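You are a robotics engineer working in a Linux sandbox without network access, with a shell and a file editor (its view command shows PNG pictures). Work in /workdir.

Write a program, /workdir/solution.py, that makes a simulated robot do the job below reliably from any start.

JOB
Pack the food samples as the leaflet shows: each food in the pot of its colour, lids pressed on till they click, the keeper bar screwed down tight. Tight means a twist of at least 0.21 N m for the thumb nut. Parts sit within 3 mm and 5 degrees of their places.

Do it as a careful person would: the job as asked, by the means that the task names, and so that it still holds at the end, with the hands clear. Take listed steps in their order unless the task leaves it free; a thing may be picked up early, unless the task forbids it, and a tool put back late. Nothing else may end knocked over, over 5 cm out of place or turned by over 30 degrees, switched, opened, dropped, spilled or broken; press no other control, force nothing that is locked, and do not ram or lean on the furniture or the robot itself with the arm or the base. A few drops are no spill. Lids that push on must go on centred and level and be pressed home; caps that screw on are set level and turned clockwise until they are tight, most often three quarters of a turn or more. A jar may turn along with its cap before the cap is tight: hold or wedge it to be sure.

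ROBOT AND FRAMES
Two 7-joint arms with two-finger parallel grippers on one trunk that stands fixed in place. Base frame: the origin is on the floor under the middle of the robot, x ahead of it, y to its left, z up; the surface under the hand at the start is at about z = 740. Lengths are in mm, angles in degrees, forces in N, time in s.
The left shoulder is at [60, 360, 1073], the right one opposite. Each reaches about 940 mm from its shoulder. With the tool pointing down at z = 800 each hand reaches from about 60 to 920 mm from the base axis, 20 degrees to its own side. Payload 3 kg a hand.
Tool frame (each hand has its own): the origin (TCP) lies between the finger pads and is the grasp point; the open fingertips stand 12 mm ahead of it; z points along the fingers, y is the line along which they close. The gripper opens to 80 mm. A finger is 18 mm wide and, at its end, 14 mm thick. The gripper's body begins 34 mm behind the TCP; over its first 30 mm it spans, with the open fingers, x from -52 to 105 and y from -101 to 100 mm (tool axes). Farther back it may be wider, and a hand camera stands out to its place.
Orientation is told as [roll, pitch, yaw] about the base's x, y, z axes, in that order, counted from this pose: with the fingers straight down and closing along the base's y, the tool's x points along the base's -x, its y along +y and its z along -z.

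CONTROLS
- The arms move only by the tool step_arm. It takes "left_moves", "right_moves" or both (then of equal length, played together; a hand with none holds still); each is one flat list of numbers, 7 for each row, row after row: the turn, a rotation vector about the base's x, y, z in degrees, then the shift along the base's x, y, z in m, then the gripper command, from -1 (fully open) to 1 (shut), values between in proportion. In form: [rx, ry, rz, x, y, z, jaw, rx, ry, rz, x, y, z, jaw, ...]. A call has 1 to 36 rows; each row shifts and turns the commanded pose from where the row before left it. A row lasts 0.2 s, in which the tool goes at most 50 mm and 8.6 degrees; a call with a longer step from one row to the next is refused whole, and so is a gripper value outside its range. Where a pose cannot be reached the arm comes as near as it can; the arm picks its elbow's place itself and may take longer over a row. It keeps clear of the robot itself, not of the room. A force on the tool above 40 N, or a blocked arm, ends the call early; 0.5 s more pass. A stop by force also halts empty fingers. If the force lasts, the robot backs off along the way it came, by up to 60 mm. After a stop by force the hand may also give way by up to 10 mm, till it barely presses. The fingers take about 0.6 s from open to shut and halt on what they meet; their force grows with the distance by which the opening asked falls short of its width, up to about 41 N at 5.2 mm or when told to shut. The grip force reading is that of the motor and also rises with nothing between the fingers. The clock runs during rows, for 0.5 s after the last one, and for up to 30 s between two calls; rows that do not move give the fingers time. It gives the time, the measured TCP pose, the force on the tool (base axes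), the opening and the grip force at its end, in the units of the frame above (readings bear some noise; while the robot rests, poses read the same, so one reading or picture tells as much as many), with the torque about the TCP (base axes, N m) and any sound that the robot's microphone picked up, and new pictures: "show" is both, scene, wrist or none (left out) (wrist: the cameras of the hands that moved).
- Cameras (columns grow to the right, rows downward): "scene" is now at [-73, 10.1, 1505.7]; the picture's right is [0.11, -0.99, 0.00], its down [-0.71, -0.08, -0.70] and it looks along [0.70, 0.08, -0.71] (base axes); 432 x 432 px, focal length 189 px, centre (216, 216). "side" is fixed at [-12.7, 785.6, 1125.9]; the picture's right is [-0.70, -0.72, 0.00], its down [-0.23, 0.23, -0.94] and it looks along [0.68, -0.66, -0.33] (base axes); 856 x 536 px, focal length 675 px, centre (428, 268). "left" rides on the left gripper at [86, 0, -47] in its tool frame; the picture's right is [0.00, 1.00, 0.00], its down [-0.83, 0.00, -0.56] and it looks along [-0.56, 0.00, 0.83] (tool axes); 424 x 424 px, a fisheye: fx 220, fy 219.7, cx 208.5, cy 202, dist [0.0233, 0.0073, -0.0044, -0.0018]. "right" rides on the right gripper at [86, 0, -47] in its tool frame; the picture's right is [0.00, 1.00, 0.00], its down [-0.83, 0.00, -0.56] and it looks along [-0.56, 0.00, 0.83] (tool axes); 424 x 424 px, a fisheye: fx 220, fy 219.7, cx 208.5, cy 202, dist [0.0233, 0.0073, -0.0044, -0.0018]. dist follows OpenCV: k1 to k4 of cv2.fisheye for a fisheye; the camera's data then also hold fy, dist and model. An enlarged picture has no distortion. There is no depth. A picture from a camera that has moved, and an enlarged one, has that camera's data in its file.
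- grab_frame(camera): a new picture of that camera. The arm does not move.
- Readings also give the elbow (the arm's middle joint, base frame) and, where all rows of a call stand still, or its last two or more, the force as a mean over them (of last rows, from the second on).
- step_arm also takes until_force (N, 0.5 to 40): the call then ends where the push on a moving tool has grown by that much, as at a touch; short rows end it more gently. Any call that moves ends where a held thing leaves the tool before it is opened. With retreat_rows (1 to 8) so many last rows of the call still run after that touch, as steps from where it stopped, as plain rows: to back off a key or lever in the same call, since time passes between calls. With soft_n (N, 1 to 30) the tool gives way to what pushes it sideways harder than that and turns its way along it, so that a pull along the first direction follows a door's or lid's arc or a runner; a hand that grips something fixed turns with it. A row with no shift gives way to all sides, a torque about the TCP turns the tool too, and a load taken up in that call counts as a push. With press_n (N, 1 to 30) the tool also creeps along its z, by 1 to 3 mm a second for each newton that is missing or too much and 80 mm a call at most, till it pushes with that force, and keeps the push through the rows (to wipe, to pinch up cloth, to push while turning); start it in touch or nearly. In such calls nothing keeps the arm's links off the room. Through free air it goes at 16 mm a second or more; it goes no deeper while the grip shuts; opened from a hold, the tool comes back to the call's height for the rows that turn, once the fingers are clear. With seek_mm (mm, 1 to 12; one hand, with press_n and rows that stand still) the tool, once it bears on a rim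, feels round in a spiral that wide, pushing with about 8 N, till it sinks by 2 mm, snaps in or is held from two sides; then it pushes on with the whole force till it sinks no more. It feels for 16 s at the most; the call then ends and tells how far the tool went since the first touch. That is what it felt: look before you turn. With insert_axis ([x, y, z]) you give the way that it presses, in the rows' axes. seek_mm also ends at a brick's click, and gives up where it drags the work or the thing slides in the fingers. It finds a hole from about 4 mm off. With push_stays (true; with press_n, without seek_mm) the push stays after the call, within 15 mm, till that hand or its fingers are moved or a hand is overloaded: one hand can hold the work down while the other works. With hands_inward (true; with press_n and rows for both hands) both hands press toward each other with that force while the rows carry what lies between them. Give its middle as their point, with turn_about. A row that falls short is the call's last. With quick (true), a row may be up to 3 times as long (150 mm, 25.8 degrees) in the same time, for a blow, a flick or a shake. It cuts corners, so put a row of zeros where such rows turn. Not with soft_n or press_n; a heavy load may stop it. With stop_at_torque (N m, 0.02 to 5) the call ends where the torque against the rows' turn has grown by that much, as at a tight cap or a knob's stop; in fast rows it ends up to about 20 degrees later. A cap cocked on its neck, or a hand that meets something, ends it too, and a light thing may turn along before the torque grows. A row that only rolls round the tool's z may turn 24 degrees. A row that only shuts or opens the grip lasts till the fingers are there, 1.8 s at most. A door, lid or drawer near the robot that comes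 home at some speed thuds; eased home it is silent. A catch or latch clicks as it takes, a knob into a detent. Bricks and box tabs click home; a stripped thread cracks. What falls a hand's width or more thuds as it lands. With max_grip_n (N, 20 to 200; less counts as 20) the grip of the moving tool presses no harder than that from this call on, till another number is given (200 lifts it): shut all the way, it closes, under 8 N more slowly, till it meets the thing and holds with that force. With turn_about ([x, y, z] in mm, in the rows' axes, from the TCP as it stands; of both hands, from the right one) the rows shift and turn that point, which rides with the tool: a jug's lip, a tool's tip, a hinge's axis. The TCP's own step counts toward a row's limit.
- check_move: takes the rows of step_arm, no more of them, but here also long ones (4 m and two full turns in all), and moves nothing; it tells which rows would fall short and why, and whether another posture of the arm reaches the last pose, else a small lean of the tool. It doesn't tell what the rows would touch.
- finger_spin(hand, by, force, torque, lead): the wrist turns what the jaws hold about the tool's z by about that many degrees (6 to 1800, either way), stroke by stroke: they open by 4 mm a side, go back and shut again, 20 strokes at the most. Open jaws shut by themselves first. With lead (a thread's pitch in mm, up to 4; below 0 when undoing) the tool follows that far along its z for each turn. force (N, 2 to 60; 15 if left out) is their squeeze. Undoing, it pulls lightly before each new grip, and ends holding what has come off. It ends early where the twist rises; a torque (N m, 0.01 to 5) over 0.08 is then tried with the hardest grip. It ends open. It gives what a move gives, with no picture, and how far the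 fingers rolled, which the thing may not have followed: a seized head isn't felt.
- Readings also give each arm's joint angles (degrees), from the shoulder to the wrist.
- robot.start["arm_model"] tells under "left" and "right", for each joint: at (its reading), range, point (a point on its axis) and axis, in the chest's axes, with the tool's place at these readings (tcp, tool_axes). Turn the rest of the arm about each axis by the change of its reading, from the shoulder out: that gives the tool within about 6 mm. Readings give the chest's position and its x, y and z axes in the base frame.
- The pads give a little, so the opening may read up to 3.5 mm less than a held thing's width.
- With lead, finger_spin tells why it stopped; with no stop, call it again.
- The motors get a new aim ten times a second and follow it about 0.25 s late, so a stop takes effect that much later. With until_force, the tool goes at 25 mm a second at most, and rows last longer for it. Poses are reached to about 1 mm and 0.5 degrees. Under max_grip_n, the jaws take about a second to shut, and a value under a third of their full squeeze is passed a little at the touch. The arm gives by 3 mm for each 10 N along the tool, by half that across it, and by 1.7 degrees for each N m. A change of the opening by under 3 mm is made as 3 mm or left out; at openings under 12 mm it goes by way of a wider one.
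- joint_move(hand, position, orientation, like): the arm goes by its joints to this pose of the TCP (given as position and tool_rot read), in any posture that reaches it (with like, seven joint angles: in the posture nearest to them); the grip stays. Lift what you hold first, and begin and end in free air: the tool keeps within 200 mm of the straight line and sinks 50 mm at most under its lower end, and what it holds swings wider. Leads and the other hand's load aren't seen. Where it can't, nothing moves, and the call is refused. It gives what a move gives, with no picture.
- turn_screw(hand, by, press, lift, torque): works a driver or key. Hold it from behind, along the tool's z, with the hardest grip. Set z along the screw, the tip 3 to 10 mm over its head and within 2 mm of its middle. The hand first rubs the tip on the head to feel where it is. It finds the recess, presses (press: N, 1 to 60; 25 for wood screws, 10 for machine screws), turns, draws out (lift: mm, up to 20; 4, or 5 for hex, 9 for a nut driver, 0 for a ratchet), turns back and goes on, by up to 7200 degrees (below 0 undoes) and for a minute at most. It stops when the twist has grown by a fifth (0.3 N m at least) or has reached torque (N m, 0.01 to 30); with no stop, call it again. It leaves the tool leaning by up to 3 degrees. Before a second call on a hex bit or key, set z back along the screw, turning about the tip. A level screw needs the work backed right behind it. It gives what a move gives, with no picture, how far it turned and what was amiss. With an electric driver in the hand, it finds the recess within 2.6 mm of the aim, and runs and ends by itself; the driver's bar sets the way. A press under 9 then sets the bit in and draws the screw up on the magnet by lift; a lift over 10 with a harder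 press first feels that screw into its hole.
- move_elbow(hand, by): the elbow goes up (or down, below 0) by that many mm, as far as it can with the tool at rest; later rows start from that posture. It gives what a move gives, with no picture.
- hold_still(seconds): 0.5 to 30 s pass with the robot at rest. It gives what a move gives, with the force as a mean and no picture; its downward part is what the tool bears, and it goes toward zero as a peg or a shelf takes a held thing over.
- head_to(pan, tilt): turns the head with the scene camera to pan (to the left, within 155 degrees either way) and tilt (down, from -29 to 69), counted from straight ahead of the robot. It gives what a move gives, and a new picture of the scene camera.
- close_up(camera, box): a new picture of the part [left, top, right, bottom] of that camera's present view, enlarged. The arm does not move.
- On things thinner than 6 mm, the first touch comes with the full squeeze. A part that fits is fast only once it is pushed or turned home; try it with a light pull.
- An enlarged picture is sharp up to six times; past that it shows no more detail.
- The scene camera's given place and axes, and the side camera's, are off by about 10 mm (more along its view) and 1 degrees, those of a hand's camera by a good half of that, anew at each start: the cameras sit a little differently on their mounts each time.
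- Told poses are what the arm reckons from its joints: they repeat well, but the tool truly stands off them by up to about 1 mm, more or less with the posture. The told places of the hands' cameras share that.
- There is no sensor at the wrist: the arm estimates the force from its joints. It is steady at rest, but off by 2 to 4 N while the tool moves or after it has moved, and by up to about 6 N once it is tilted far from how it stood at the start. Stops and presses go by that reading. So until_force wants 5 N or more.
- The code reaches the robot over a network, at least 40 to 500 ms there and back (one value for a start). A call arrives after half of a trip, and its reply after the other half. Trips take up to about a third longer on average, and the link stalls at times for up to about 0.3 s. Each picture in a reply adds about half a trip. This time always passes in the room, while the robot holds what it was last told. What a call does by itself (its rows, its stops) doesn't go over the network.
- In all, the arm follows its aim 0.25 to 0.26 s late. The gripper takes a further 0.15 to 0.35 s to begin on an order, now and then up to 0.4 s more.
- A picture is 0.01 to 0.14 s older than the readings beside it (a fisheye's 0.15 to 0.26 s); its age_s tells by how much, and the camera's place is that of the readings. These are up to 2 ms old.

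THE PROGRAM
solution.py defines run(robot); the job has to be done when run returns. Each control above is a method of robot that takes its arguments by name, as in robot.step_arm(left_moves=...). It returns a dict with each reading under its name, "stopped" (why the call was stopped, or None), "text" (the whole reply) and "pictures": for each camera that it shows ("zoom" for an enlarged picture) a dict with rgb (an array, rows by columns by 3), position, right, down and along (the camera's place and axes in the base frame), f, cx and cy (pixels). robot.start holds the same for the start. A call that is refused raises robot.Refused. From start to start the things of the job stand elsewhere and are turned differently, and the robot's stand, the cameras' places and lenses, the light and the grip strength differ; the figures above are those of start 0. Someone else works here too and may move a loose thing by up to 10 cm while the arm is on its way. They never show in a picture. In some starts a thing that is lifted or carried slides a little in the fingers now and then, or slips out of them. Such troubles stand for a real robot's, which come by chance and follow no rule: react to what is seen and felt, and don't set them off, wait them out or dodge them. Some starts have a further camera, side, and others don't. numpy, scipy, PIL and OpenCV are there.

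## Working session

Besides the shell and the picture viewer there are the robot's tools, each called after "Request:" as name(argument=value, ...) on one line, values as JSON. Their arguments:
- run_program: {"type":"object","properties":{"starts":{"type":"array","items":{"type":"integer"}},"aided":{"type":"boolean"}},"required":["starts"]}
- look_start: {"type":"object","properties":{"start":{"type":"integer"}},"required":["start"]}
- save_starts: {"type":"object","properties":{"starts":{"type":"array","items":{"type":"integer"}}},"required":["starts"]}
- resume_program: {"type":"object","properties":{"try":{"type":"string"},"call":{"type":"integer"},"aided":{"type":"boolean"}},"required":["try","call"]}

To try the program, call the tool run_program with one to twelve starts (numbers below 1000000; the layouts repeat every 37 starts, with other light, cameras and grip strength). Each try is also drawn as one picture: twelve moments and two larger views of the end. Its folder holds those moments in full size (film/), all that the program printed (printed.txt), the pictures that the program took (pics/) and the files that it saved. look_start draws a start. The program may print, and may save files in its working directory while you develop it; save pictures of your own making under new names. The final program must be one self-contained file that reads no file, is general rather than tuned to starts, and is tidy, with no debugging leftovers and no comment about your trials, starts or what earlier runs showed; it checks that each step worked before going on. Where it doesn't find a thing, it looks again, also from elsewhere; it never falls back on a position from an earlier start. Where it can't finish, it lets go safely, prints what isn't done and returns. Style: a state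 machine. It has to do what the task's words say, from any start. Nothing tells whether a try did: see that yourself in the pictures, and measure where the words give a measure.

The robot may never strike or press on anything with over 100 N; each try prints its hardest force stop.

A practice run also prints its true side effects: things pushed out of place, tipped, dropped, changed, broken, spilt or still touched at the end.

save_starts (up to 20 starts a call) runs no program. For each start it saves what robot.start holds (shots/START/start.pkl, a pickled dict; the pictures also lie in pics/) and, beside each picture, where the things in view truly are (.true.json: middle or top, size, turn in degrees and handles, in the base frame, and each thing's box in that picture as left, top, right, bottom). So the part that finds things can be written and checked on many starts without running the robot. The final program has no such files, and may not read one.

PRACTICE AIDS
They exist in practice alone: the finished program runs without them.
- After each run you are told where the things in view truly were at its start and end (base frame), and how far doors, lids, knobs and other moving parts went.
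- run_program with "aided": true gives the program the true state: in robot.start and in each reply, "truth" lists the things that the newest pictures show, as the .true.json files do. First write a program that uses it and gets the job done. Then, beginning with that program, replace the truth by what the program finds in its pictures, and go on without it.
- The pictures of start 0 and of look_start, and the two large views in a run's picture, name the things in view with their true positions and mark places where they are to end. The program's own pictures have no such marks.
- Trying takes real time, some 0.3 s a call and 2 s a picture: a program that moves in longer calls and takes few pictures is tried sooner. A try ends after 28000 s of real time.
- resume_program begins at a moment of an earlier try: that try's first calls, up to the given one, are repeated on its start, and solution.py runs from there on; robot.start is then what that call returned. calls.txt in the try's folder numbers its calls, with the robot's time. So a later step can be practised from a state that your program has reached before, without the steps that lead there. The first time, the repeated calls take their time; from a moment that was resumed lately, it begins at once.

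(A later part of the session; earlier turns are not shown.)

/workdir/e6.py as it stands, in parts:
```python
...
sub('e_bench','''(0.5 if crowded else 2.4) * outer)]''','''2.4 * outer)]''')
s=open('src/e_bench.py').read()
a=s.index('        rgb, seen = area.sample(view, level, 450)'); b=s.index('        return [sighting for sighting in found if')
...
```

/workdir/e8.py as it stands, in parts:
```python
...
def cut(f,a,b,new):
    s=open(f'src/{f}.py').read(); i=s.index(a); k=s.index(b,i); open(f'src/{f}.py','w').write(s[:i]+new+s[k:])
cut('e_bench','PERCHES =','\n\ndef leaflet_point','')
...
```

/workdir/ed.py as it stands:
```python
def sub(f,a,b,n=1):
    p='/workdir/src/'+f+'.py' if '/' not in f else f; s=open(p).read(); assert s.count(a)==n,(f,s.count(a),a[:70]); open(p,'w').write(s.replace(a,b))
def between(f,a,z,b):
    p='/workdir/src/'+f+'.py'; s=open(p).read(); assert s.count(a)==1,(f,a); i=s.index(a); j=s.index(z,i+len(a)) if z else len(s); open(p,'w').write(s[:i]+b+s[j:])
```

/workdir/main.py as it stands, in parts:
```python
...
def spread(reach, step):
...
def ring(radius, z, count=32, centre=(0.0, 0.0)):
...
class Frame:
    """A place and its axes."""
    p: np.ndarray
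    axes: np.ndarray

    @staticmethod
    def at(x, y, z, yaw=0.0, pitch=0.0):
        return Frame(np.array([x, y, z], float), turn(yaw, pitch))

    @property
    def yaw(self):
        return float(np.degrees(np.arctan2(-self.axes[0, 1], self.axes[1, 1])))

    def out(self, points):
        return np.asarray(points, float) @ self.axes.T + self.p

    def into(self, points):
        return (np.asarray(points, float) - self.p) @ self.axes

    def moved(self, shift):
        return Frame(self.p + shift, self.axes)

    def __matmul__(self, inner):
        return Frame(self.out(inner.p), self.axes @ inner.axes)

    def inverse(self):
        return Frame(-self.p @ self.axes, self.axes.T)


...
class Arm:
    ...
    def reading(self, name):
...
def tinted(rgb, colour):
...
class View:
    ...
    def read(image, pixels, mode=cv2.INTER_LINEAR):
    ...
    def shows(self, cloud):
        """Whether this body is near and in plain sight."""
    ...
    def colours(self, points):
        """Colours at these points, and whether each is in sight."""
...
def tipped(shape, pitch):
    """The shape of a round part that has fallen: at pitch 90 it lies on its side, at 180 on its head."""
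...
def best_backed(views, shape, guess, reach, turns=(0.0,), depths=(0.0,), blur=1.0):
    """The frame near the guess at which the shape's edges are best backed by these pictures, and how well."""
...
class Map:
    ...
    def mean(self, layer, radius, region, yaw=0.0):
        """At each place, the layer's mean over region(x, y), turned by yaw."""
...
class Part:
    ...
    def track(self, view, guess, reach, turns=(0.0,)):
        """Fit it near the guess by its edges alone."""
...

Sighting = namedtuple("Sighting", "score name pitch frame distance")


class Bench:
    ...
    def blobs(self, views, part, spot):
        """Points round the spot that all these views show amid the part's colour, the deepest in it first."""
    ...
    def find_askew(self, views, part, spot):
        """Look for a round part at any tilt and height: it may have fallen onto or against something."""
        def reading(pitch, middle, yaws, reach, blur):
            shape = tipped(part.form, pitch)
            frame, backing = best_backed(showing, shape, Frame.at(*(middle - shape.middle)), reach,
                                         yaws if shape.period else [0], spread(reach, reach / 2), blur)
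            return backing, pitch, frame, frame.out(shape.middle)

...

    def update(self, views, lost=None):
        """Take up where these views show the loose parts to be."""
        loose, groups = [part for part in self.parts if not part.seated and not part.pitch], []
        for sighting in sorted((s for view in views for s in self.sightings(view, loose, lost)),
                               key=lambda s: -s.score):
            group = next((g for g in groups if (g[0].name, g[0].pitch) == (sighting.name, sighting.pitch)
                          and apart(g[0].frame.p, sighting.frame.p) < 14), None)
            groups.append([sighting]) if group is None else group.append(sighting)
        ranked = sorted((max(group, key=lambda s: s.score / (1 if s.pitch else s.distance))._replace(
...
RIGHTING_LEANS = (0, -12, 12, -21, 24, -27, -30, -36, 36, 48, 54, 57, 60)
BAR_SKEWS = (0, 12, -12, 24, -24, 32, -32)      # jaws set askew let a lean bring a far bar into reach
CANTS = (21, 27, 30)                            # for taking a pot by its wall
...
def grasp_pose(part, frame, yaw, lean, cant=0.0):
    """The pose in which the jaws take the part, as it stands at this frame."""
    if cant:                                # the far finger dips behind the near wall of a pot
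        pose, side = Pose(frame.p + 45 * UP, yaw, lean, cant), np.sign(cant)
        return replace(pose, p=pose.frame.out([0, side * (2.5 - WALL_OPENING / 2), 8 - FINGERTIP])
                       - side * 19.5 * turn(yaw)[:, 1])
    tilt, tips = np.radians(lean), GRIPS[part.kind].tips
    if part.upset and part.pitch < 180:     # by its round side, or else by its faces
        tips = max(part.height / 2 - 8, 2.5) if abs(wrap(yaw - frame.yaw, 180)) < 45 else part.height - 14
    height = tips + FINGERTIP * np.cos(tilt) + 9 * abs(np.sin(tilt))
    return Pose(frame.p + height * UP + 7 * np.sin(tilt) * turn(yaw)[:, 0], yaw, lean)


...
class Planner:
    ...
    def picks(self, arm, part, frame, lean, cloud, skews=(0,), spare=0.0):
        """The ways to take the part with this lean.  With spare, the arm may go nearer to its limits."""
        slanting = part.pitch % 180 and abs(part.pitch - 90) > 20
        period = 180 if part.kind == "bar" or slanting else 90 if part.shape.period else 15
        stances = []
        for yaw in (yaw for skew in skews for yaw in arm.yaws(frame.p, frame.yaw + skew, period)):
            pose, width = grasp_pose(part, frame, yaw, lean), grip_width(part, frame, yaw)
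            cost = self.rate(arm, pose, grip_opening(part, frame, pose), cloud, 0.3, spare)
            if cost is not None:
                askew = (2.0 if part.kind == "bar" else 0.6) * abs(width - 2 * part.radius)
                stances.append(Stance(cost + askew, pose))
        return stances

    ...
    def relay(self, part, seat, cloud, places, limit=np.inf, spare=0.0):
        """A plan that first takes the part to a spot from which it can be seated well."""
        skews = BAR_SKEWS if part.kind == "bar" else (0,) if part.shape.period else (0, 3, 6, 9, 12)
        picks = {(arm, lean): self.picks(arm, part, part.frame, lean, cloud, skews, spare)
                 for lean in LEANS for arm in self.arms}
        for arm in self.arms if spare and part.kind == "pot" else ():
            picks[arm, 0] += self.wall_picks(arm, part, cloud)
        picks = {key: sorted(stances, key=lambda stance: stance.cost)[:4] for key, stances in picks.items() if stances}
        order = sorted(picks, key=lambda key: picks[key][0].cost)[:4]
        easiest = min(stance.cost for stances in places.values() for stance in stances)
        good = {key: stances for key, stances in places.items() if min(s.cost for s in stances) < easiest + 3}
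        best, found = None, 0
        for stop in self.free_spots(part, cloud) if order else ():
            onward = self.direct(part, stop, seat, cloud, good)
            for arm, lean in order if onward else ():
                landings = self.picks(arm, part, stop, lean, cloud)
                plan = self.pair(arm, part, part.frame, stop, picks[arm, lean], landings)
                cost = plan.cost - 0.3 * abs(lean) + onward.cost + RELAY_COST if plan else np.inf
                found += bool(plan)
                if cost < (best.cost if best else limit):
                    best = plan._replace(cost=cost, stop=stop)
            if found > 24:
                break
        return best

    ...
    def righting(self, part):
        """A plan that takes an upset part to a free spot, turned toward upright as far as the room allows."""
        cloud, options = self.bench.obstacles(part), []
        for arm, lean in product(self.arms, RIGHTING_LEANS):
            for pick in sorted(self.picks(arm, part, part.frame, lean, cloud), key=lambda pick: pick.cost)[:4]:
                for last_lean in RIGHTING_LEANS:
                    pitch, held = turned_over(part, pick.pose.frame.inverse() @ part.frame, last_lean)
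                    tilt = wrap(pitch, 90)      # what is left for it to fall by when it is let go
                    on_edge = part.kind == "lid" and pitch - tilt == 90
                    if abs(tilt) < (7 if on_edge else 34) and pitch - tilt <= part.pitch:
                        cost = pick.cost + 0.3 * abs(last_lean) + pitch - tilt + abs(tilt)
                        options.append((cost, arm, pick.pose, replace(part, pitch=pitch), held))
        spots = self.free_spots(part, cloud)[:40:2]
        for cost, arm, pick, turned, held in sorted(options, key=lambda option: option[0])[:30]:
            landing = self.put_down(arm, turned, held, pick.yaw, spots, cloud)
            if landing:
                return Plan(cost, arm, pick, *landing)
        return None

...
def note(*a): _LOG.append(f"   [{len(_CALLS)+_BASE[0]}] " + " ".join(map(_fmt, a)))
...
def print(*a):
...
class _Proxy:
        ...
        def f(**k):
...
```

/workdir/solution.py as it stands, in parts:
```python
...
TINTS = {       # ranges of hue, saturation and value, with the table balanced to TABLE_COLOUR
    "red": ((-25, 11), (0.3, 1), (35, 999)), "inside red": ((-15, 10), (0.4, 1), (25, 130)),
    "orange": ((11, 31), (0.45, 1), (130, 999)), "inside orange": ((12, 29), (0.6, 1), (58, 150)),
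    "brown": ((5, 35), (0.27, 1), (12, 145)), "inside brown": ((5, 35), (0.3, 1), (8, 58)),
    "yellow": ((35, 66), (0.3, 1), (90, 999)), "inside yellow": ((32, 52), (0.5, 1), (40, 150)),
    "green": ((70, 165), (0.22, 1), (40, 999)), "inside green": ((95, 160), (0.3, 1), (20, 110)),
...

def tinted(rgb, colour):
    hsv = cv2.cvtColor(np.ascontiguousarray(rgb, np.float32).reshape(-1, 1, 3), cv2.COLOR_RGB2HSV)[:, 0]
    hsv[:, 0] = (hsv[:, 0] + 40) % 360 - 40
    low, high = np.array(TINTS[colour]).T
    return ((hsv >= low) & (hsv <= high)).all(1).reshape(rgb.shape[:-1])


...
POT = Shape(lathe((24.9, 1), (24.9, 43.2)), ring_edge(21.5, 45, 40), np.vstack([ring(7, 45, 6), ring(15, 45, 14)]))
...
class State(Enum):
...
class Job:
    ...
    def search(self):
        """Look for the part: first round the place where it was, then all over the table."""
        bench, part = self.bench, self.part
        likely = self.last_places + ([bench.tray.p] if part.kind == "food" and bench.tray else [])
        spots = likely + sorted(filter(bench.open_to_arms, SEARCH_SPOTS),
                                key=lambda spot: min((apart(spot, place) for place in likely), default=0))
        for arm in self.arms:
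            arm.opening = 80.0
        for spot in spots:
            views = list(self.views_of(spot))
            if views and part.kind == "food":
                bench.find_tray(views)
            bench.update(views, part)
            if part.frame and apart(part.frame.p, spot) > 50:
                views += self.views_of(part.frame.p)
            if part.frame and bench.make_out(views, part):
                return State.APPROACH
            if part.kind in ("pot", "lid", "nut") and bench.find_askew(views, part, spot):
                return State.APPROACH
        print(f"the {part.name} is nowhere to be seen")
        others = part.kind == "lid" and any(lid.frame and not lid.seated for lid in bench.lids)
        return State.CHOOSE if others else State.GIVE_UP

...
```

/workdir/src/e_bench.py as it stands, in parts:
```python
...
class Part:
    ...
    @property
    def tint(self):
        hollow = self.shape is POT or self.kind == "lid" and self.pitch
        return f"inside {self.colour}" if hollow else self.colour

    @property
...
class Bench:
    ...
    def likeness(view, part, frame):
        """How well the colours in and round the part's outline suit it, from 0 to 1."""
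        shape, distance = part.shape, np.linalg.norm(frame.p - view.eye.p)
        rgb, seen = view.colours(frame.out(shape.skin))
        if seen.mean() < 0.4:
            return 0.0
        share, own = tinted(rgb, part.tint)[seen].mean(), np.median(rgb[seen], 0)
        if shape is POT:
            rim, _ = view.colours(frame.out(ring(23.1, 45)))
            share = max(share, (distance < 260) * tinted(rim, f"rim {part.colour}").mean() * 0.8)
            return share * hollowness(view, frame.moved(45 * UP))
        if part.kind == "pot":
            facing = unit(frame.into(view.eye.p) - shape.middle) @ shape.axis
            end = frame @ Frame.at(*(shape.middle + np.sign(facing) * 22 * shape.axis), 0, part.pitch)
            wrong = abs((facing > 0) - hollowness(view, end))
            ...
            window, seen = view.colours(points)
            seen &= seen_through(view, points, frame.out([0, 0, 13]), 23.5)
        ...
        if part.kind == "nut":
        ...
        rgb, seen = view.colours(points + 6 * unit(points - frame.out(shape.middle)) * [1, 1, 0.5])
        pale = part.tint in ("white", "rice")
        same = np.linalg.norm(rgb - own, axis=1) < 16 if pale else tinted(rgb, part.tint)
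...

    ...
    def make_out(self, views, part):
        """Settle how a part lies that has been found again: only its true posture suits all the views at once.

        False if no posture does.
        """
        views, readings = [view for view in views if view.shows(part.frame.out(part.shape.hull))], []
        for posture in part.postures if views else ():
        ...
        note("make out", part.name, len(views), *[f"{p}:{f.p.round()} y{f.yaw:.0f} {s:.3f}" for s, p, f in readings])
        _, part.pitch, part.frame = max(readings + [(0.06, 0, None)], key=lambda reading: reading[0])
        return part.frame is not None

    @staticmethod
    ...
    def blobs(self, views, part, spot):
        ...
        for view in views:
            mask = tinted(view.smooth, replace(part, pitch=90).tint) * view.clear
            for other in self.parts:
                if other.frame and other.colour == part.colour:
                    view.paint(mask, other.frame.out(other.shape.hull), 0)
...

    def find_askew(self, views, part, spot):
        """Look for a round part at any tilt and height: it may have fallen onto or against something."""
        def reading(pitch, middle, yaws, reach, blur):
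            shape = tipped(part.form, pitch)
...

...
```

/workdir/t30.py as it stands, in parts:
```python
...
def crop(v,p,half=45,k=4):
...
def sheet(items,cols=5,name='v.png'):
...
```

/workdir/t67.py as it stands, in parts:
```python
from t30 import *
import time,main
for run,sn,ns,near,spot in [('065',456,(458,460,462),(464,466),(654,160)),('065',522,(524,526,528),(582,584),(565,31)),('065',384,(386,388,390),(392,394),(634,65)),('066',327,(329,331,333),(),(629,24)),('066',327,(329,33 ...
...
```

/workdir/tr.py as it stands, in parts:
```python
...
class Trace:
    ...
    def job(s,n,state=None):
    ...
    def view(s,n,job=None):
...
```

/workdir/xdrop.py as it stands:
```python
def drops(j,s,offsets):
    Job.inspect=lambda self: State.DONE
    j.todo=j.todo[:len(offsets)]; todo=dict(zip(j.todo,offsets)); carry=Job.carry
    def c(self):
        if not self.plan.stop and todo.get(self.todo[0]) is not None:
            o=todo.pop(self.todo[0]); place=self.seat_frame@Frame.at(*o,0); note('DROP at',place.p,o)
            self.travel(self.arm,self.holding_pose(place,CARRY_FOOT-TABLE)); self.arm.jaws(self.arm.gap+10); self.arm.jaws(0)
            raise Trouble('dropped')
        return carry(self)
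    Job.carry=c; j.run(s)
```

```bash
cd /workdir; cat > e9.py <<'E'
from ed import *
def cut(f,a,b,new):
    s=open(f'src/{f}.py').read(); i=s.index(a); k=s.index(b,i); open(f'src/{f}.py','w').write(s[:i]+new+s[k:])
sub('f_plan','''BAR_SKEWS = (0, 12, -12, 24, -24, 32, -32)      # jaws set askew let a lean bring a far bar into reach''','''SKEWS = (0, 12, -12, 24, -24, 32, -32)          # of the jaws, for a far bar or a part that is hemmed in''')
sub('f_plan','''skews = BAR_SKEWS if part.kind == "bar" else (0,) if''','''skews = SKEWS if part.kind == "bar" else (0,) if''')
sub('f_plan','''skews = BAR_SKEWS if part.kind == "bar" else (0,)
''','''skews = SKEWS if part.kind == "bar" or part.slanting else (0,)
''')
sub('f_plan','''        slanting = part.pitch % 180 and abs(part.pitch - 90) > 20
        period = 180 if part.kind == "bar" or slanting else''','''        period = 180 if part.kind == "bar" or part.slanting else''')
sub('f_plan','''            for pick in sorted(self.picks(arm, part, part.frame, lean, cloud), key=lambda pick: pick.cost)[:4]:
''','''            picks = self.picks(arm, part, part.frame, lean, cloud, *((SKEWS, 1.0) if part.slanting else ()))
            for pick in sorted(picks, key=lambda pick: pick.cost)[:4]:
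''')
sub('f_plan','''    if part.upset and part.pitch < 180:     # by its round side, or else by its faces
        tips = max(part.height / 2 - 8, 2.5) if''','''    if part.slanting:
        tips = max(part.height / 2 - 3, tips)
    elif part.upset and part.pitch < 180:   # by its round side, or else by its faces
        tips = part.height / 2 - 8 if''')
sub('e_bench','''    @property
    def radius(self):''','''    @property
    def slanting(self):
        """Whether it leans on something."""
        return 0 < self.pitch < 180 and abs(self.pitch - 90) > 20

    @property
    def radius(self):''')
cut('e_bench','''        def reading(pitch, middle, yaws''','''    def update''','''        def fit(pitch, middle, yaws, reach, blur):
            shape = tipped(part.form, pitch)
            frame, backing = best_backed(showing, shape, Frame.at(*(middle - shape.middle)), reach,
                                         yaws if shape.period else [0], spread(reach, reach / 2), blur)
            return Reading(backing, pitch, frame)

        def refined(rough):
            middle = rough.frame.out(tipped(part.form, rough.pitch).middle)
            fine = max((fit(pitch, middle, rough.frame.yaw + spread(12, 4), 3, 1.0)
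                        for pitch in pitches if abs(pitch - rough.pitch) < 10), key=lambda reading: reading.score)
            likeness = np.mean([self.likeness(view, replace(part, pitch=fine.pitch), fine.frame) for view in showing])
            return fine._replace(score=fine.score ** 2 * likeness)

        pitches = range(0, 91 if part.kind == "nut" else 181, 3)
        for blob in islice(self.blobs(views, part, spot), 3):
            showing = [view for view in views if view.shows(blob + ring(part.radius, 0))]
            if len(showing) > 1:
                rough = sorted((fit(pitch, blob, range(0, 360, 15), 8, 2.0) for pitch in pitches[::5]),
                               key=lambda reading: -reading.score)
                best = max(map(refined, rough[:4]), key=lambda reading: reading.score)
                note("askew", blob, len(showing), best.pitch, best.frame.p, best.frame.yaw, best.score)
                if best.score > 0.1:
                    _, part.pitch, part.frame = best
                    return True
        return False

''')
sub('e_bench','''Sighting = namedtuple("Sighting", "score name pitch frame distance")
''','''Sighting = namedtuple("Sighting", "score name pitch frame distance")
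Reading = namedtuple("Reading", "score pitch frame")
''')
E
python3 e9.py; python3 build.py; sed -i 's/^import time,main/import time,main\nfrom builtins import print/' t67.py; python3 t67.py
```

```text
065 456 True 4.7    [0] askew [658. 160. 784.] 3 39 [656.54 155.59 763.11] -82.00 0.16
    near 464 [655.33 155.41 763.11] 0.48 0.65
    near 466 [654.79 155.69 763.11] 0.51 0.61
    plan (39, 'right', array([70.8,  0. ,  0. ]), array([100.01,  24.  ,   0.  ])) 5.9
065 522 True 3.4    [0] askew [569.  31. 784.] 3 36 [570.41  29.59 763.61] -19.00 0.18
    near 582 [570.08  30.19 763.61] 0.5 0.59
    near 584 [570.36  31.43 763.61] 0.73 0.88
    plan (29, 'right', array([5.98, 0.  , 0.  ]), array([ 47.04, -27.  ,   0.  ])) 5.4
065 384 True 3.1    [0] askew [638.  73. 792.] 3 6 [633.87  71.56 792.85] 72.00 0.20
    near 392 [634.11  71.22 792.85] 0.77 0.88
    near 394 [634.11  71.44 792.85] 0.76 0.92
    plan (19, 'left', array([-67.04,   0.  ,   0.  ]), array([-37.04,   0.  ,   0.  ])) 4.6
066 327 True 3.0    [0] askew [705.  76. 760.] 3 153 [709.63  77.58 740.96] 172.00 0.23
    plan (117, 'left', array([-8.,  0.,  0.]), array([82., 57.,  0.])) 4.1
066 327 True 5.7    [0] askew [705.  76. 760.] 6 150 [709.63  76.   738.29] 172.00 0.23
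    plan (113, 'left', array([-8.,  0.,  0.]), array([-68.,  57.,   0.])) 6.9
066 653 True 2.8    [0] askew [562.  90. 796.] 3 48 [564.72  87.28 764.48] -60.00 0.11
    plan None 3.8
066 653 True 3.1    [0] askew [562.  90. 796.] 3 132 [564.86  87.14 764.48] 120.00 0.13
    plan None 4.0
```

```bash
cd /workdir; (cat xdrop.py; echo "def experiment(j,s): drops(j,s,[(-12,8),(41,0),(10,2),(-10,45),None,(20,-22),(30,40),(30,10)])") > x14.py; python3 build.py 062_start192 303 CHOOSE x14.py
```

```text
/workdir/runs/062_start192 (303, 'CHOOSE')
```

Request:
resume_program(try="runs/062_start192", call=303)

```text
start 192: the program ran to its end; ended at 1840 s after 655 calls; force stops 0; side effects: none; picture: runs/067_start192/film.png
truly, at the start (base frame, mm): sample carrier middle [594.0, 112.0, 782.0], turned -98.0 degrees; white sample pot middle [806.0, 472.0, 762.0], turned 102.0 degrees; rice ball middle [429.0, -262.0, 756.0], turned -82.0 degrees; brown sample pot middle [637.0, 300.0, 762.0], turned 177.0 degrees; chicken bite middle [506.0, -198.0, 755.0], turned -68.0 degrees; orange sample pot middle [798.0, 356.0, 762.0], turned -160.0 degrees; carrot round middle [444.0, -119.0, 755.0], turned -96.0 degrees; yellow sample pot middle [485.0, 352.0, 762.0], turned 53.0 degrees; small corn round middle [436.0, -190.0, 754.0], turned -89.0 degrees; green sample pot middle [476.0, 456.0, 762.0], turned 108.0 degrees; chayote cube middle [513.0, -126.0, 755.0], turned -75.0 degrees; red sample pot middle [757.0, 565.0, 762.0], turned -69.0 degrees; watermelon cube middle [498.0, -269.0, 755.0], turned -61.0 degrees; keeper bar middle [639.0, -202.0, 757.0], turned -96.0 degrees; pot lid middle [475.0, 576.0, 747.0], turned -166.0 degrees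; pot lid middle [424.0, 99.0, 747.0], turned -136.0 degrees
truly, at the end (base frame, mm): sample carrier middle [594.0, 112.0, 782.0], turned -98.0 degrees; white sample pot middle [651.0, 186.0, 770.0], turned 113.0 degrees; brown sample pot middle [639.0, 105.0, 770.0], turned 164.0 degrees; orange sample pot middle [628.0, 24.0, 770.0], turned -164.0 degrees; yellow sample pot middle [561.0, 200.0, 769.0], turned 29.0 degrees; small corn round middle [559.0, 199.0, 762.0], turned -92.0 degrees; green sample pot middle [548.0, 119.0, 770.0], turned 106.0 degrees; chayote cube middle [548.0, 119.0, 762.0], turned -7.0 degrees; red sample pot middle [536.0, 37.0, 770.0], turned -90.0 degrees; watermelon cube middle [534.0, 37.0, 763.0], turned -98.0 degrees; keeper bar middle [594.0, 111.0, 801.0], turned -98.0 degrees; pot lid middle [561.0, 200.0, 790.0], turned -162.0 degrees; pot lid middle [628.0, 24.0, 790.0], turned 4.0 degrees; pot lid middle [639.0, 105.0, 790.0], turned -74.0 degrees; pot lid middle [537.0, 37.0, 790.0], turned 0.0 degrees; pot lid middle [549.0, 119.0, 790.0], turned 4.0 degrees
carry: dropped
check: the lid is not in its place
carry: dropped
carry: dropped
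check: the lid is not in its place
carry: dropped
carry: dropped
carry: dropped
carry: the right hand has lost what it held
carry: dropped
the thumb nut is tight at 0.46 N m
```

```bash
cd /workdir; grep "DROP\|!!\|askew\|CHOOSE\|plan\|Error" $(ls -d runs/* | tail -1)/log.txt | cut -c1-110 | head -70
```

```text
[303] CHOOSE ('lid', 'orange') t=0
   [303] plan lid 0 left 0.32 <[424.  98. 755.] y-30 l0> <[629.  24. 798.] y-28 l0> None
   [313] DROP at [638.87  34.88 783.  ] (-12, 8)
   [316] !! carry: dropped
   [327] !! check: the lid is not in its place
   [333] askew [704.57  92.17 760.  ] 3 150 [707.61  89.12 739.29] 173.00 0.25
   [333] plan lid 150 left 121.64 <[708.  89. 768.] y-7 l0> <[669. 559. 774.] y-67 l57> [666. 566. 740.]
   [358] plan lid 90 left 37.04 <[662. 569. 775.] y110 l57> <[633. 529. 759.] y80 l-21> [634. 534. 740.]
   [377] plan lid 0 left 1.20 <[634. 534. 755.] y16 l0> <[629.  24. 798.] y-28 l0> None
[406] CHOOSE ('lid', 'brown') t=736
   [406] plan lid 0 left 3.39 <[398. 205. 755.] y-30 l0> <[640. 106. 798.] y-28 l0> None
   [416] DROP at [634.18  65.   783.  ] (41, 0)
   [420] !! carry: dropped
   [431] askew [637.   73.6 796. ] 3 6 [634.26  66.74 792.85] 67.00 0.19
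   [431] plan lid 6 right 26.33 <[633.  66. 813.] y55 l-12> <[ 791. -300.  758.] y29 l-21> [ 794. -298.  740.]
   [453] plan lid 0 right 3.82 <[ 794. -297.  755.] y5 l0> <[640. 106. 798.] y12 l0> None
[481] CHOOSE ('lid', 'white') t=868
   [481] plan lid 0 left 0.63 <[586. 377. 755.] y0 l0> <[651. 187. 798.] y22 l0> None
   [492] DROP at [651.74 176.63 783.  ] (10, 2)
   [495] !! carry: dropped
   [506] !! check: the lid is not in its place
   [513] askew [646.72 162.43 788.  ] 3 39 [645.28 159.61 764.61] -97.00 0.15
   [513] plan lid 39 right 22.59 <[645. 160. 796.] y71 l0> <[ 790. -262.  757.] y130 l36> [ 794. -266.  740.]
   [534] plan lid 0 right 9.17 <[ 794. -265.  756.] y30 l-6> <[650. 186. 799.] y32 l-6> None
[562] CHOOSE ('lid', 'red') t=1018
   [562] plan lid 0 left 0.66 <[699. 397. 755.] y0 l0> <[537.  37. 798.] y-8 l0> None
   [573] DROP at [583.19  40.67 783.  ] (-10, 45)
   [576] !! carry: dropped
   [589] askew [563.2  41.7 788. ] 3 39 [566.    40.28 764.11] 8.00 0.16
   [589] plan lid 39 left 24.47 <[566.  40. 796.] y-172 l0> <[664. 369. 755.] y-112 l36> [666. 374. 740.]
   [610] plan lid 0 left 1.70 <[666. 375. 755.] y-9 l0> <[537.  37. 798.] y-8 l0> None
[635] CHOOSE ('lid', 'green') t=1154
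   [635] plan lid 0 left 3.78 <[390. 463. 755.] y-15 l0> <[550. 118. 798.] y-28 l0> None
[663] CHOOSE ('lid', 'yellow') t=1195
   [663] plan lid 0 left 0.88 <[474. 576. 755.] y-30 l0> <[561. 199. 798.] y-38 l0> None
   [673] DROP at [536.05 181.94 783.  ] (20, -22)
   [677] !! carry: dropped
   [687] askew [539.3 175.6 784. ] 3 36 [536.32 177.12 765.11] -139.00 0.24
   [687] plan lid 36 left 34.70 <[536. 177. 796.] y-115 l0> <[539. 410. 761.] y-104 l-27> [538. 406. 740.]
   [706] plan lid 0 left 1.35 <[538. 407. 755.] y-44 l0> <[561. 199. 798.] y-38 l0> None
[738] CHOOSE ('bar', None) t=1324
   [738] plan keeper bar 0 right 7.16 <[ 640. -202.  767.] y84 l0> <[595. 111. 812.] y82 l0> None
   [750] DROP at [629.88  75.15 796.  ] (30, 40)
   [753] !! carry: dropped
   [763] plan keeper bar 0 right 44.14 <[630.  74. 812.] y70 l0> <[442. 278. 756.] y82 l0> [442. 278. 740.]
   [774] !! carry: the right hand has lost what it held
   [790] plan keeper bar 0 right 50.96 <[560. 149. 813.] y61 l6> <[410. 247. 756.] y73 l6> [410. 246. 740.]
   [807] plan keeper bar 0 right 5.84 <[409. 245. 756.] y73 l0> <[595. 111. 812.] y82 l0> None
[835] CHOOSE ('nut', None) t=1494
   [835] plan thumb nut 0 right 0.42 <[404.   9. 759.] y45 l0> <[594. 112. 825.] y42 l0> None
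   [845] DROP at [600.08  80.79 806.  ] (30, 10)
   [848] !! carry: dropped
   [858] askew [600.3  80.5 816. ] 3 3 [599.02  79.22 809.47] -8.00 0.22
   [858] plan thumb nut 3 left 7.02 <[599.  79. 828.] y-32 l0> <[602. 374. 759.] y-32 l0> [602. 374. 740.]
   [879] plan thumb nut 0 left 0.75 <[603. 374. 759.] y-34 l0> <[594. 112. 825.] y-48 l0> None
   [958] !! the thumb nut is tight at 0.46 N m
[958] CHOOSE  t=1840
```

```bash
cd /workdir; cp -r src src_v9; grep "CHOOSE" runs/059_start171/log.txt | sed -n '1p;7p'; (cat xdrop.py; echo "def experiment(j,s): drops(j,s,[(-12,8),(41,0),(82,-92),(-10,45),(60,5),(20,-22)])") > x15.py; N=$(grep -m1 CHOOSE runs/059_start171/log.txt | sed 's/\[\([0-9]*\)\].*/\1/'); python3 build.py 059_start171 $N CHOOSE x15.py
```

```text
[37] CHOOSE ('pot', 'orange') t=82
[192] CHOOSE ('food', 'orange') t=372
/workdir/runs/059_start171 (37, 'CHOOSE')
```

Request:
resume_program(try="runs/059_start171", call=37)

```text
start 171: the program ran to its end; ended at 351 s after 104 calls; force stops 0; side effects: none; picture: runs/068_start171/film.png
truly, at the start (base frame, mm): sample carrier middle [694.0, 76.0, 782.0], turned -91.0 degrees; white sample pot middle [858.0, 456.0, 762.0], turned 36.0 degrees; rice ball middle [546.0, -304.0, 756.0], turned -72.0 degrees; brown sample pot middle [511.0, 353.0, 762.0], turned -134.0 degrees; chicken bite middle [610.0, -227.0, 755.0], turned -58.0 degrees; orange sample pot middle [928.0, 344.0, 762.0], turned 12.0 degrees; carrot round middle [535.0, -160.0, 755.0], turned -86.0 degrees; yellow sample pot middle [882.0, 243.0, 762.0], turned 2.0 degrees; small corn round middle [541.0, -232.0, 754.0], turned -79.0 degrees; green sample pot middle [769.0, 473.0, 762.0], turned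 82.0 degrees; chayote cube middle [605.0, -155.0, 755.0], turned -65.0 degrees; red sample pot middle [812.0, 362.0, 762.0], turned -68.0 degrees; watermelon cube middle [616.0, -299.0, 755.0], turned -51.0 degrees; keeper bar middle [741.0, -178.0, 757.0], turned -88.0 degrees; pot lid middle [605.0, 560.0, 747.0], turned 31.0 degrees; pot lid middle [483.0, 249.0, 747.0], turned -13.0 degrees
truly, at the end (base frame, mm): sample carrier middle [694.0, 76.0, 782.0], turned -91.0 degrees; white sample pot middle [858.0, 456.0, 762.0], turned 36.0 degrees; rice ball middle [546.0, -304.0, 756.0], turned -72.0 degrees; brown sample pot middle [511.0, 353.0, 762.0], turned -134.0 degrees; chicken bite middle [610.0, -227.0, 755.0], turned -58.0 degrees; orange sample pot middle [739.0, -11.0, 776.0], turned 49.0 degrees; carrot round middle [535.0, -160.0, 755.0], turned -86.0 degrees; yellow sample pot middle [882.0, 243.0, 762.0], turned 2.0 degrees; small corn round middle [541.0, -232.0, 754.0], turned -79.0 degrees; green sample pot middle [769.0, 473.0, 762.0], turned 82.0 degrees; chayote cube middle [605.0, -155.0, 755.0], turned -65.0 degrees; red sample pot middle [812.0, 362.0, 762.0], turned -68.0 degrees; watermelon cube middle [616.0, -299.0, 755.0], turned -51.0 degrees; keeper bar middle [741.0, -178.0, 757.0], turned -88.0 degrees; pot lid middle [605.0, 560.0, 747.0], turned 31.0 degrees; pot lid middle [483.0, 249.0, 747.0], turned -13.0 degrees
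carry: dropped
check: the orange pot is not in its place
approach: the orange pot is not where it was
approach: the orange pot is not where it was
approach: the orange pot is not where it was
approach: the orange pot is not where it was
approach: the orange pot is not where it was
approach: the orange pot is not where it was
approach: the orange pot is not where it was
not done: orange pot, brown pot, white pot, red pot, green pot, yellow pot
```

```bash
cd /workdir; grep "DROP\|!!\|askew\|make out\|plan\|Error" $(ls -d runs/* | tail -1)/log.txt | cut -c1-120 | head -60
```

```text
   [37] plan orange pot 0 left 26.14 <[927. 341. 785.] y-162 l30> <[792. 276. 785.] y-135 l30> [794. 278. 740.]
   [54] plan orange pot 0 left 1.45 <[794. 278. 782.] y-45 l0> <[738.  -7. 789.] y-41 l0> None
   [64] DROP at [746.63   4.65 747.  ] (-12, 8)
   [67] !! carry: dropped
   [75] !! check: the orange pot is not in its place
   [81] askew [754.56 -19.2  776.  ] 3 0 [742.27 -13.04 748.9 ] -0.00 0.11
   [81] plan orange pot 0 left 0.53 <[742. -13. 791.] y-30 l0> <[739.  -7. 789.] y-31 l0> None
   [83] !! approach: the orange pot is not where it was
   [89] make out orange pot 3 0:[735.  -7. 764.] y-0 0.024 90:[736.  -3. 764.] y-76 0.018 90:[737.  -3. 764.] y98 0.008 
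   [89] askew [754.27 -21.04 772.  ] 3 0 [741.96 -14.89 748.9 ] -0.00 0.11
   [89] plan orange pot 0 right 0.57 <[742. -15. 791.] y0 l0> <[739.  -7. 789.] y-1 l0> None
   [92] !! approach: the orange pot is not where it was
   [98] askew [745.96 -14.89 788.  ] 3 21 [740.15 -10.47 748.4 ] -83.00 0.15
   [98] plan orange pot 21 left 6.84 <[740. -10. 790.] y-83 l0> <[757. 629. 775.] y9 l-21> [762. 630. 740.]
   [101] !! approach: the orange pot is not where it was
   [107] make out orange pot 3 0:[736.  -5. 764.] y-0 0.026 90:[736.  -3. 764.] y-78 0.016 90:[737.  -2. 764.] y98 0.007
   [107] askew [744.15 -18.47 788.  ] 3 21 [739.79  -9.68 748.4 ] -79.00 0.11
   [107] plan orange pot 21 right 7.12 <[740. -12. 793.] y101 l-21> <[ 763. -423.  778.] y77 l0> [ 762. -426.  740.]
   [111] !! approach: the orange pot is not where it was
   [117] make out orange pot 3 0:[744. -13. 747.] y-0 0.122 90:[743.  -9. 747.] y4 0.015 90:[742.  -8. 747.] y-176 0.007
   [117] plan orange pot 0 left 0.57 <[744. -13. 789.] y0 l0> <[739.  -7. 789.] y-1 l0> None
   [121] !! approach: the orange pot is not where it was
   [127] make out orange pot 3 0:[743. -13. 747.] y-0 0.092 90:[742.  -9. 747.] y-12 0.015 90:[742.  -9. 747.] y172 0.00
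   [127] plan orange pot 0 right 1.46 <[743. -13. 789.] y-30 l0> <[739.  -7. 789.] y-31 l0> None
   [132] !! approach: the orange pot is not where it was
   [138] askew [746.86 -13.47 788.  ] 3 21 [739.55 -10.53 748.4 ] -75.00 0.15
   [138] plan orange pot 21 right 7.86 <[740. -11. 790.] y-75 l0> <[ 758. -424.  775.] y-31 l-21> [ 762. -426.  740.]
   [140] !! approach: the orange pot is not where it was
   [140] !! not done: orange pot, brown pot, white pot, red pot, green pot, yellow pot
```

```bash
cd /workdir; cat > t69.py <<'E'
from t30 import *
from builtins import print
T=Trace('068_start171'); j=T.job(98,'APPROACH'); p=j.part; it=[]
for n in (77,79,81,101,111,140):
    v=T.view(n,j); f=p.track(v,p.frame,8); rgb,seen=v.colours(f.frame.out(p.shape.skin))
    print(n,f.frame.p,round(f.support,2),round(j.bench.likeness(v,p,f.frame),2),[round(tinted(rgb,t).mean(),2) for t in ('orange','rim orange','inside orange')])
    it.append((crop(v,(739,-11,776),45 if n<100 else 80),n))
sheet(it,6)
E
python3 t69.py
```

```text
77 [738.54 -10.33 748.4 ] 0.82 0.4 [np.float64(0.29), np.float64(0.79), np.float64(0.75)]
79 [738.98 -10.95 748.4 ] 0.72 0.47 [np.float64(0.33), np.float64(0.75), np.float64(0.62)]
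81 [739.12 -10.13 748.4 ] 0.7 0.33 [np.float64(0.25), np.float64(0.83), np.float64(0.83)]
101 [739.42  -9.4  748.4 ] 0.66 0.35 [np.float64(0.25), np.float64(0.79), np.float64(0.79)]
111 [740.12 -11.78 748.4 ] 0.72 0.41 [np.float64(0.29), np.float64(0.42), np.float64(0.38)]
140 [739.03  -9.74 748.4 ] 0.7 0.47 [np.float64(0.33), np.float64(0.88), np.float64(0.71)]
```

View /workdir/v.png

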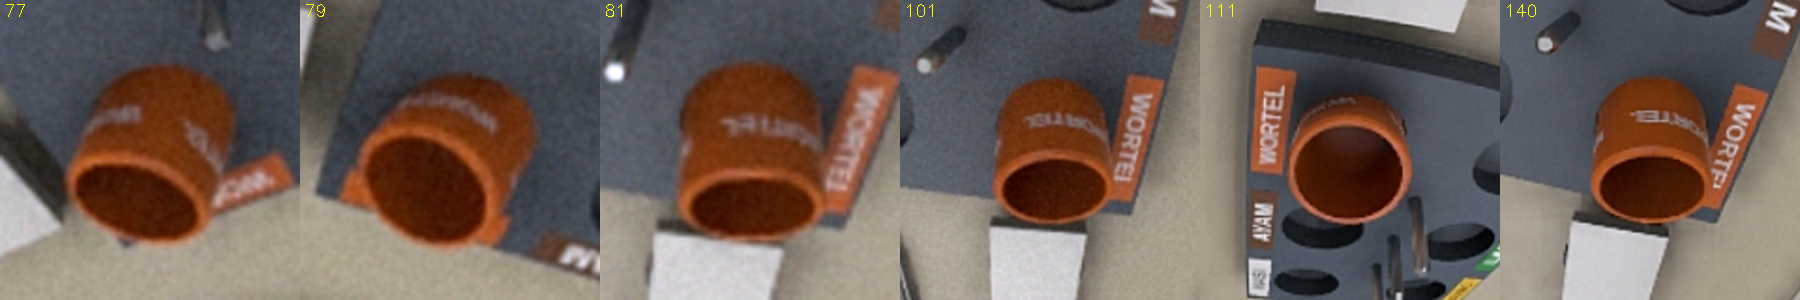

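```bash
cd /workdir; cat > e10.py <<'E'
from ed import *
sub('c_view','''def tinted(rgb, colour):
''','''def tinted(rgb, *colours):
    """Where the picture has any of these tints."""
''')
sub('c_view','''    low, high = np.array(TINTS[colour]).T
    return ((hsv >= low) & (hsv <= high)).all(1).reshape(rgb.shape[:-1])
''','''    ranges = (np.array(TINTS[colour]).T for colour in colours)
    return np.any([((hsv >= low) & (hsv <= high)).all(1) for low, high in ranges], 0).reshape(rgb.shape[:-1])
''')
sub('e_bench','''    def tint(self):
        hollow = self.shape is POT or self.kind == "lid" and self.pitch
        return f"inside {self.colour}" if hollow else self.colour
''','''    def tints(self):
        if self.kind == "pot" and self.pitch % 90:
            return [self.colour, f"rim {self.colour}", f"inside {self.colour}"]
        hollow = self.shape is POT or self.kind == "lid" and self.pitch
        return [f"inside {self.colour}" if hollow else self.colour]
''')
s=open('src/e_bench.py').read()
s=s.replace('tinted(rgb, part.tint)','tinted(rgb, *part.tints)').replace('replace(part, pitch=90).tint)','*replace(part, pitch=45).tints)').replace('part.tint in (','part.tints[0] in (')
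open('src/e_bench.py','w').write(s)
sub('e_bench','''        False if no posture does.
''','''        Returns how well that one does.
''')
sub('e_bench','''        _, part.pitch, part.frame = max(readings + [(0.06, 0, None)], key=lambda reading: reading[0])
        return part.frame is not None
''','''        score, part.pitch, part.frame = max(readings + [(0.06, 0, None)], key=lambda reading: reading[0])
        return score
''')
sub('e_bench','''    def find_askew(self, views, part, spot):
        """Look for a round part at any tilt and height: it may have fallen onto or against something."""
''','''    def find_askew(self, views, part, spot, least):
        """Look for a round part at any tilt and height: it may have fallen onto or against something.

        least: the score that a reading has to beat.
        """
''')
sub('e_bench','''                if best.score > 0.1:
                    _, part.pitch, part.frame = best
                    return True
        return False
''','''                if best.score > least:
                    _, part.pitch, part.frame = best
                    return
''')
sub('e_bench','''if other.frame and other.colour == part.colour:''','''if other.frame and other.colour == part.colour and other is not part:''')
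sub('g_job','''            if part.frame and bench.make_out(views, part):
                return State.APPROACH
            if part.kind in ("pot", "lid", "nut") and bench.find_askew(views, part, spot):
                return State.APPROACH
''','''            score = bench.make_out(views, part) if part.frame else 0.0
            if score < 0.15 and part.kind in ("pot", "lid", "nut"):
                bench.find_askew(views, part, spot, max(1.3 * score, 0.1))
            if part.frame:
                return State.APPROACH
''')
sub('e_bench','''fit(pitch, blob, range(0, 360, 15), 8, 2.0)''','''fit(pitch, blob, range(0, 360, 15), 12, 2.0)''')
sub('e_bench','''spread(reach, reach / 2), blur)''','''spread(reach, reach / 3), blur)''')
E
python3 e10.py; grep -n "\.tint\b" src/*.py; grep -h "make out" runs/05[39]_*/log.txt | python3 -c "
import sys,re
print(sorted((max(map(float,re.findall(r' (0\.\d{3})',l) or [0])),l.split('make out')[1].split(':')[0][:-4].strip()) for l in sys.stdin)[:12])"; python3 build.py 068_start171 75 SEARCH x15.py; sed -i 's/\[(-12,8),(41,0),(82/[None,(41,0),(82/' solution.py
```

```text
[(0.02, 'rice'), (0.022, 'rice'), (0.03, 'rice'), (0.048, 'rice'), (0.108, 'white pot'), (0.13, 'rice'), (0.136, 'rice'), (0.142, 'rice'), (0.144, 'keeper bar'), (0.148, 'lid'), (0.158, 'orange pot'), (0.167, 'orange pot')]
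/workdir/runs/068_start171 (75, 'SEARCH')
```

Request:
resume_program(try="runs/068_start171", call=75)

```text
start 171: the program ran to its end; ended at 741 s after 263 calls; force stops 0; side effects: none; picture: runs/069_start171/film.png
truly, at the start (base frame, mm): sample carrier middle [694.0, 76.0, 782.0], turned -91.0 degrees; white sample pot middle [858.0, 456.0, 762.0], turned 36.0 degrees; rice ball middle [546.0, -304.0, 756.0], turned -72.0 degrees; brown sample pot middle [511.0, 353.0, 762.0], turned -134.0 degrees; chicken bite middle [610.0, -227.0, 755.0], turned -58.0 degrees; orange sample pot middle [928.0, 344.0, 762.0], turned 12.0 degrees; carrot round middle [535.0, -160.0, 755.0], turned -86.0 degrees; yellow sample pot middle [882.0, 243.0, 762.0], turned 2.0 degrees; small corn round middle [541.0, -232.0, 754.0], turned -79.0 degrees; green sample pot middle [769.0, 473.0, 762.0], turned 82.0 degrees; chayote cube middle [605.0, -155.0, 755.0], turned -65.0 degrees; red sample pot middle [812.0, 362.0, 762.0], turned -68.0 degrees; watermelon cube middle [616.0, -299.0, 755.0], turned -51.0 degrees; keeper bar middle [741.0, -178.0, 757.0], turned -88.0 degrees; pot lid middle [605.0, 560.0, 747.0], turned 31.0 degrees; pot lid middle [483.0, 249.0, 747.0], turned -13.0 degrees
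truly, at the end (base frame, mm): sample carrier middle [694.0, 76.0, 782.0], turned -91.0 degrees; white sample pot middle [858.0, 456.0, 762.0], turned 36.0 degrees; rice ball middle [546.0, -304.0, 756.0], turned -72.0 degrees; brown sample pot middle [739.0, 78.0, 778.0], turned 160.0 degrees; chicken bite middle [610.0, -227.0, 755.0], turned -58.0 degrees; orange sample pot middle [765.0, 626.0, 762.0], turned -11.0 degrees; carrot round middle [535.0, -160.0, 755.0], turned -86.0 degrees; yellow sample pot middle [882.0, 243.0, 762.0], turned 2.0 degrees; small corn round middle [541.0, -232.0, 754.0], turned -79.0 degrees; green sample pot middle [769.0, 473.0, 762.0], turned 82.0 degrees; chayote cube middle [605.0, -155.0, 755.0], turned -65.0 degrees; red sample pot middle [812.0, 362.0, 762.0], turned -68.0 degrees; watermelon cube middle [616.0, -299.0, 755.0], turned -51.0 degrees; keeper bar middle [741.0, -178.0, 757.0], turned -88.0 degrees; pot lid middle [605.0, 560.0, 747.0], turned 31.0 degrees; pot lid middle [483.0, 249.0, 747.0], turned -13.0 degrees
carry: dropped
approach: the brown pot is not where it was
approach: the brown pot is not where it was
approach: the brown pot is not where it was
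approach: the brown pot is not where it was
approach: the brown pot is not where it was
approach: the brown pot is not where it was
approach: the brown pot is not where it was
approach: the brown pot is not where it was
not done: brown pot, white pot, red pot, green pot, yellow pot
```

```bash
cd /workdir; grep "DROP\|!!\|askew\|plan\|Error" $(ls -d runs/* | tail -1)/log.txt | cut -c1-110 | head -60
```

```text
   [81] askew [742.56 -11.2  780.  ] 3 21 [739.52 -11.2  748.4 ] -75.00 0.27
   [81] plan orange pot 21 right 7.16 <[740. -14. 793.] y105 l-21> <[ 762. -423.  778.] y90 l0> [ 762. -426.  
   [99] plan orange pot 0 right 1.25 <[ 763. -425.  782.] y-2 l0> <[739.  -7. 789.] y-1 l0> None
   [123] plan brown pot 0 left 0.85 <[511. 354. 782.] y0 l0> <[740.  75. 789.] y-21 l0> None
   [134] DROP at [739.01  33.91 747.  ] (41, 0)
   [137] !! carry: dropped
   [144] askew [746.7  74.  772. ] 3 141 [743.81  79.87 737.97] 60.00 0.07
   [144] askew [738.7  -6.  776. ] 3 18 [743.21 -10.51 740.25] 158.00 0.20
   [144] plan brown pot 18 left 16.93 <[742. -10. 784.] y-22 l-12> <[572. 437. 779.] y-22 l0> [570. 438. 740.]
   [164] plan brown pot 0 left 1.00 <[570. 438. 782.] y-24 l0> <[740.  75. 789.] y-21 l0> None
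   [166] !! approach: the brown pot is not where it was
   [172] askew [570.16 437.58 768.  ] 3 6 [567.06 434.47 739.42] 78.00 0.31
   [172] plan brown pot 6 left 6.70 <[567. 434. 781.] y78 l0> <[762. 630. 782.] y48 l0> [762. 630. 740.]
   [191] plan brown pot 0 left 1.37 <[763. 630. 782.] y15 l0> <[740.  75. 789.] y-21 l0> None
   [193] !! approach: the brown pot is not where it was
   [199] askew [762.61 630.02 780.  ] 3 6 [759.67 628.5  741.42] -53.00 0.28
   [199] plan brown pot 6 left 6.74 <[760. 629. 783.] y-53 l0> <[794. 630. 782.] y-23 l0> [794. 630. 740.]
   [219] plan brown pot 0 left 1.14 <[794. 630. 782.] y-12 l0> <[740.  75. 789.] y-21 l0> None
   [221] !! approach: the brown pot is not where it was
   [227] askew [797.85 630.27 776.  ] 3 6 [794.81 627.27 739.42] 90.00 0.28
   [227] plan brown pot 6 left 6.70 <[795. 627. 781.] y90 l0> <[762. 630. 782.] y60 l0> [762. 630. 740.]
   [246] plan brown pot 0 left 1.74 <[762. 630. 782.] y52 l0> <[740.  75. 789.] y-21 l0> None
   [248] !! approach: the brown pot is not where it was
   [254] askew [762.1  629.91 780.  ] 3 6 [760.63 626.96 741.42] 78.00 0.28
   [254] plan brown pot 6 left 6.57 <[761. 627. 783.] y78 l0> <[762. 630. 782.] y78 l0> [762. 630. 740.]
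   [273] plan brown pot 0 left 1.98 <[762. 629. 782.] y-16 l0> <[740.  75. 789.] y-21 l0> None
   [275] !! approach: the brown pot is not where it was
   [281] askew [766.07 629.05 780.  ] 3 6 [763.07 629.1  741.42] 93.00 0.29
   [281] plan brown pot 6 left 6.72 <[763. 629. 783.] y93 l0> <[730. 630. 782.] y33 l0> [730. 630. 740.]
   [300] plan brown pot 0 left 1.18 <[730. 630. 782.] y20 l0> <[740.  75. 789.] y-21 l0> None
   [302] !! approach: the brown pot is not where it was
   [308] askew [730.35 630.17 784.  ] 3 6 [728.9  628.72 745.42] 87.00 0.20
   [308] plan brown pot 6 left 6.65 <[729. 629. 787.] y87 l0> <[762. 630. 782.] y87 l0> [762. 630. 740.]
   [310] !! approach: the brown pot is not where it was
   [316] askew [732.9  632.72 780.  ] 3 6 [731.44 628.26 741.42] 102.00 0.28
   [316] plan brown pot 6 left 7.00 <[731. 628. 783.] y-78 l0> <[762. 630. 782.] y-48 l0> [762. 630. 740.]
   [335] plan brown pot 0 left 1.74 <[762. 631. 782.] y-53 l0> <[740.  75. 789.] y-21 l0> None
   [337] !! approach: the brown pot is not where it was
   [337] !! not done: brown pot, white pot, red pot, green pot, yellow pot
```

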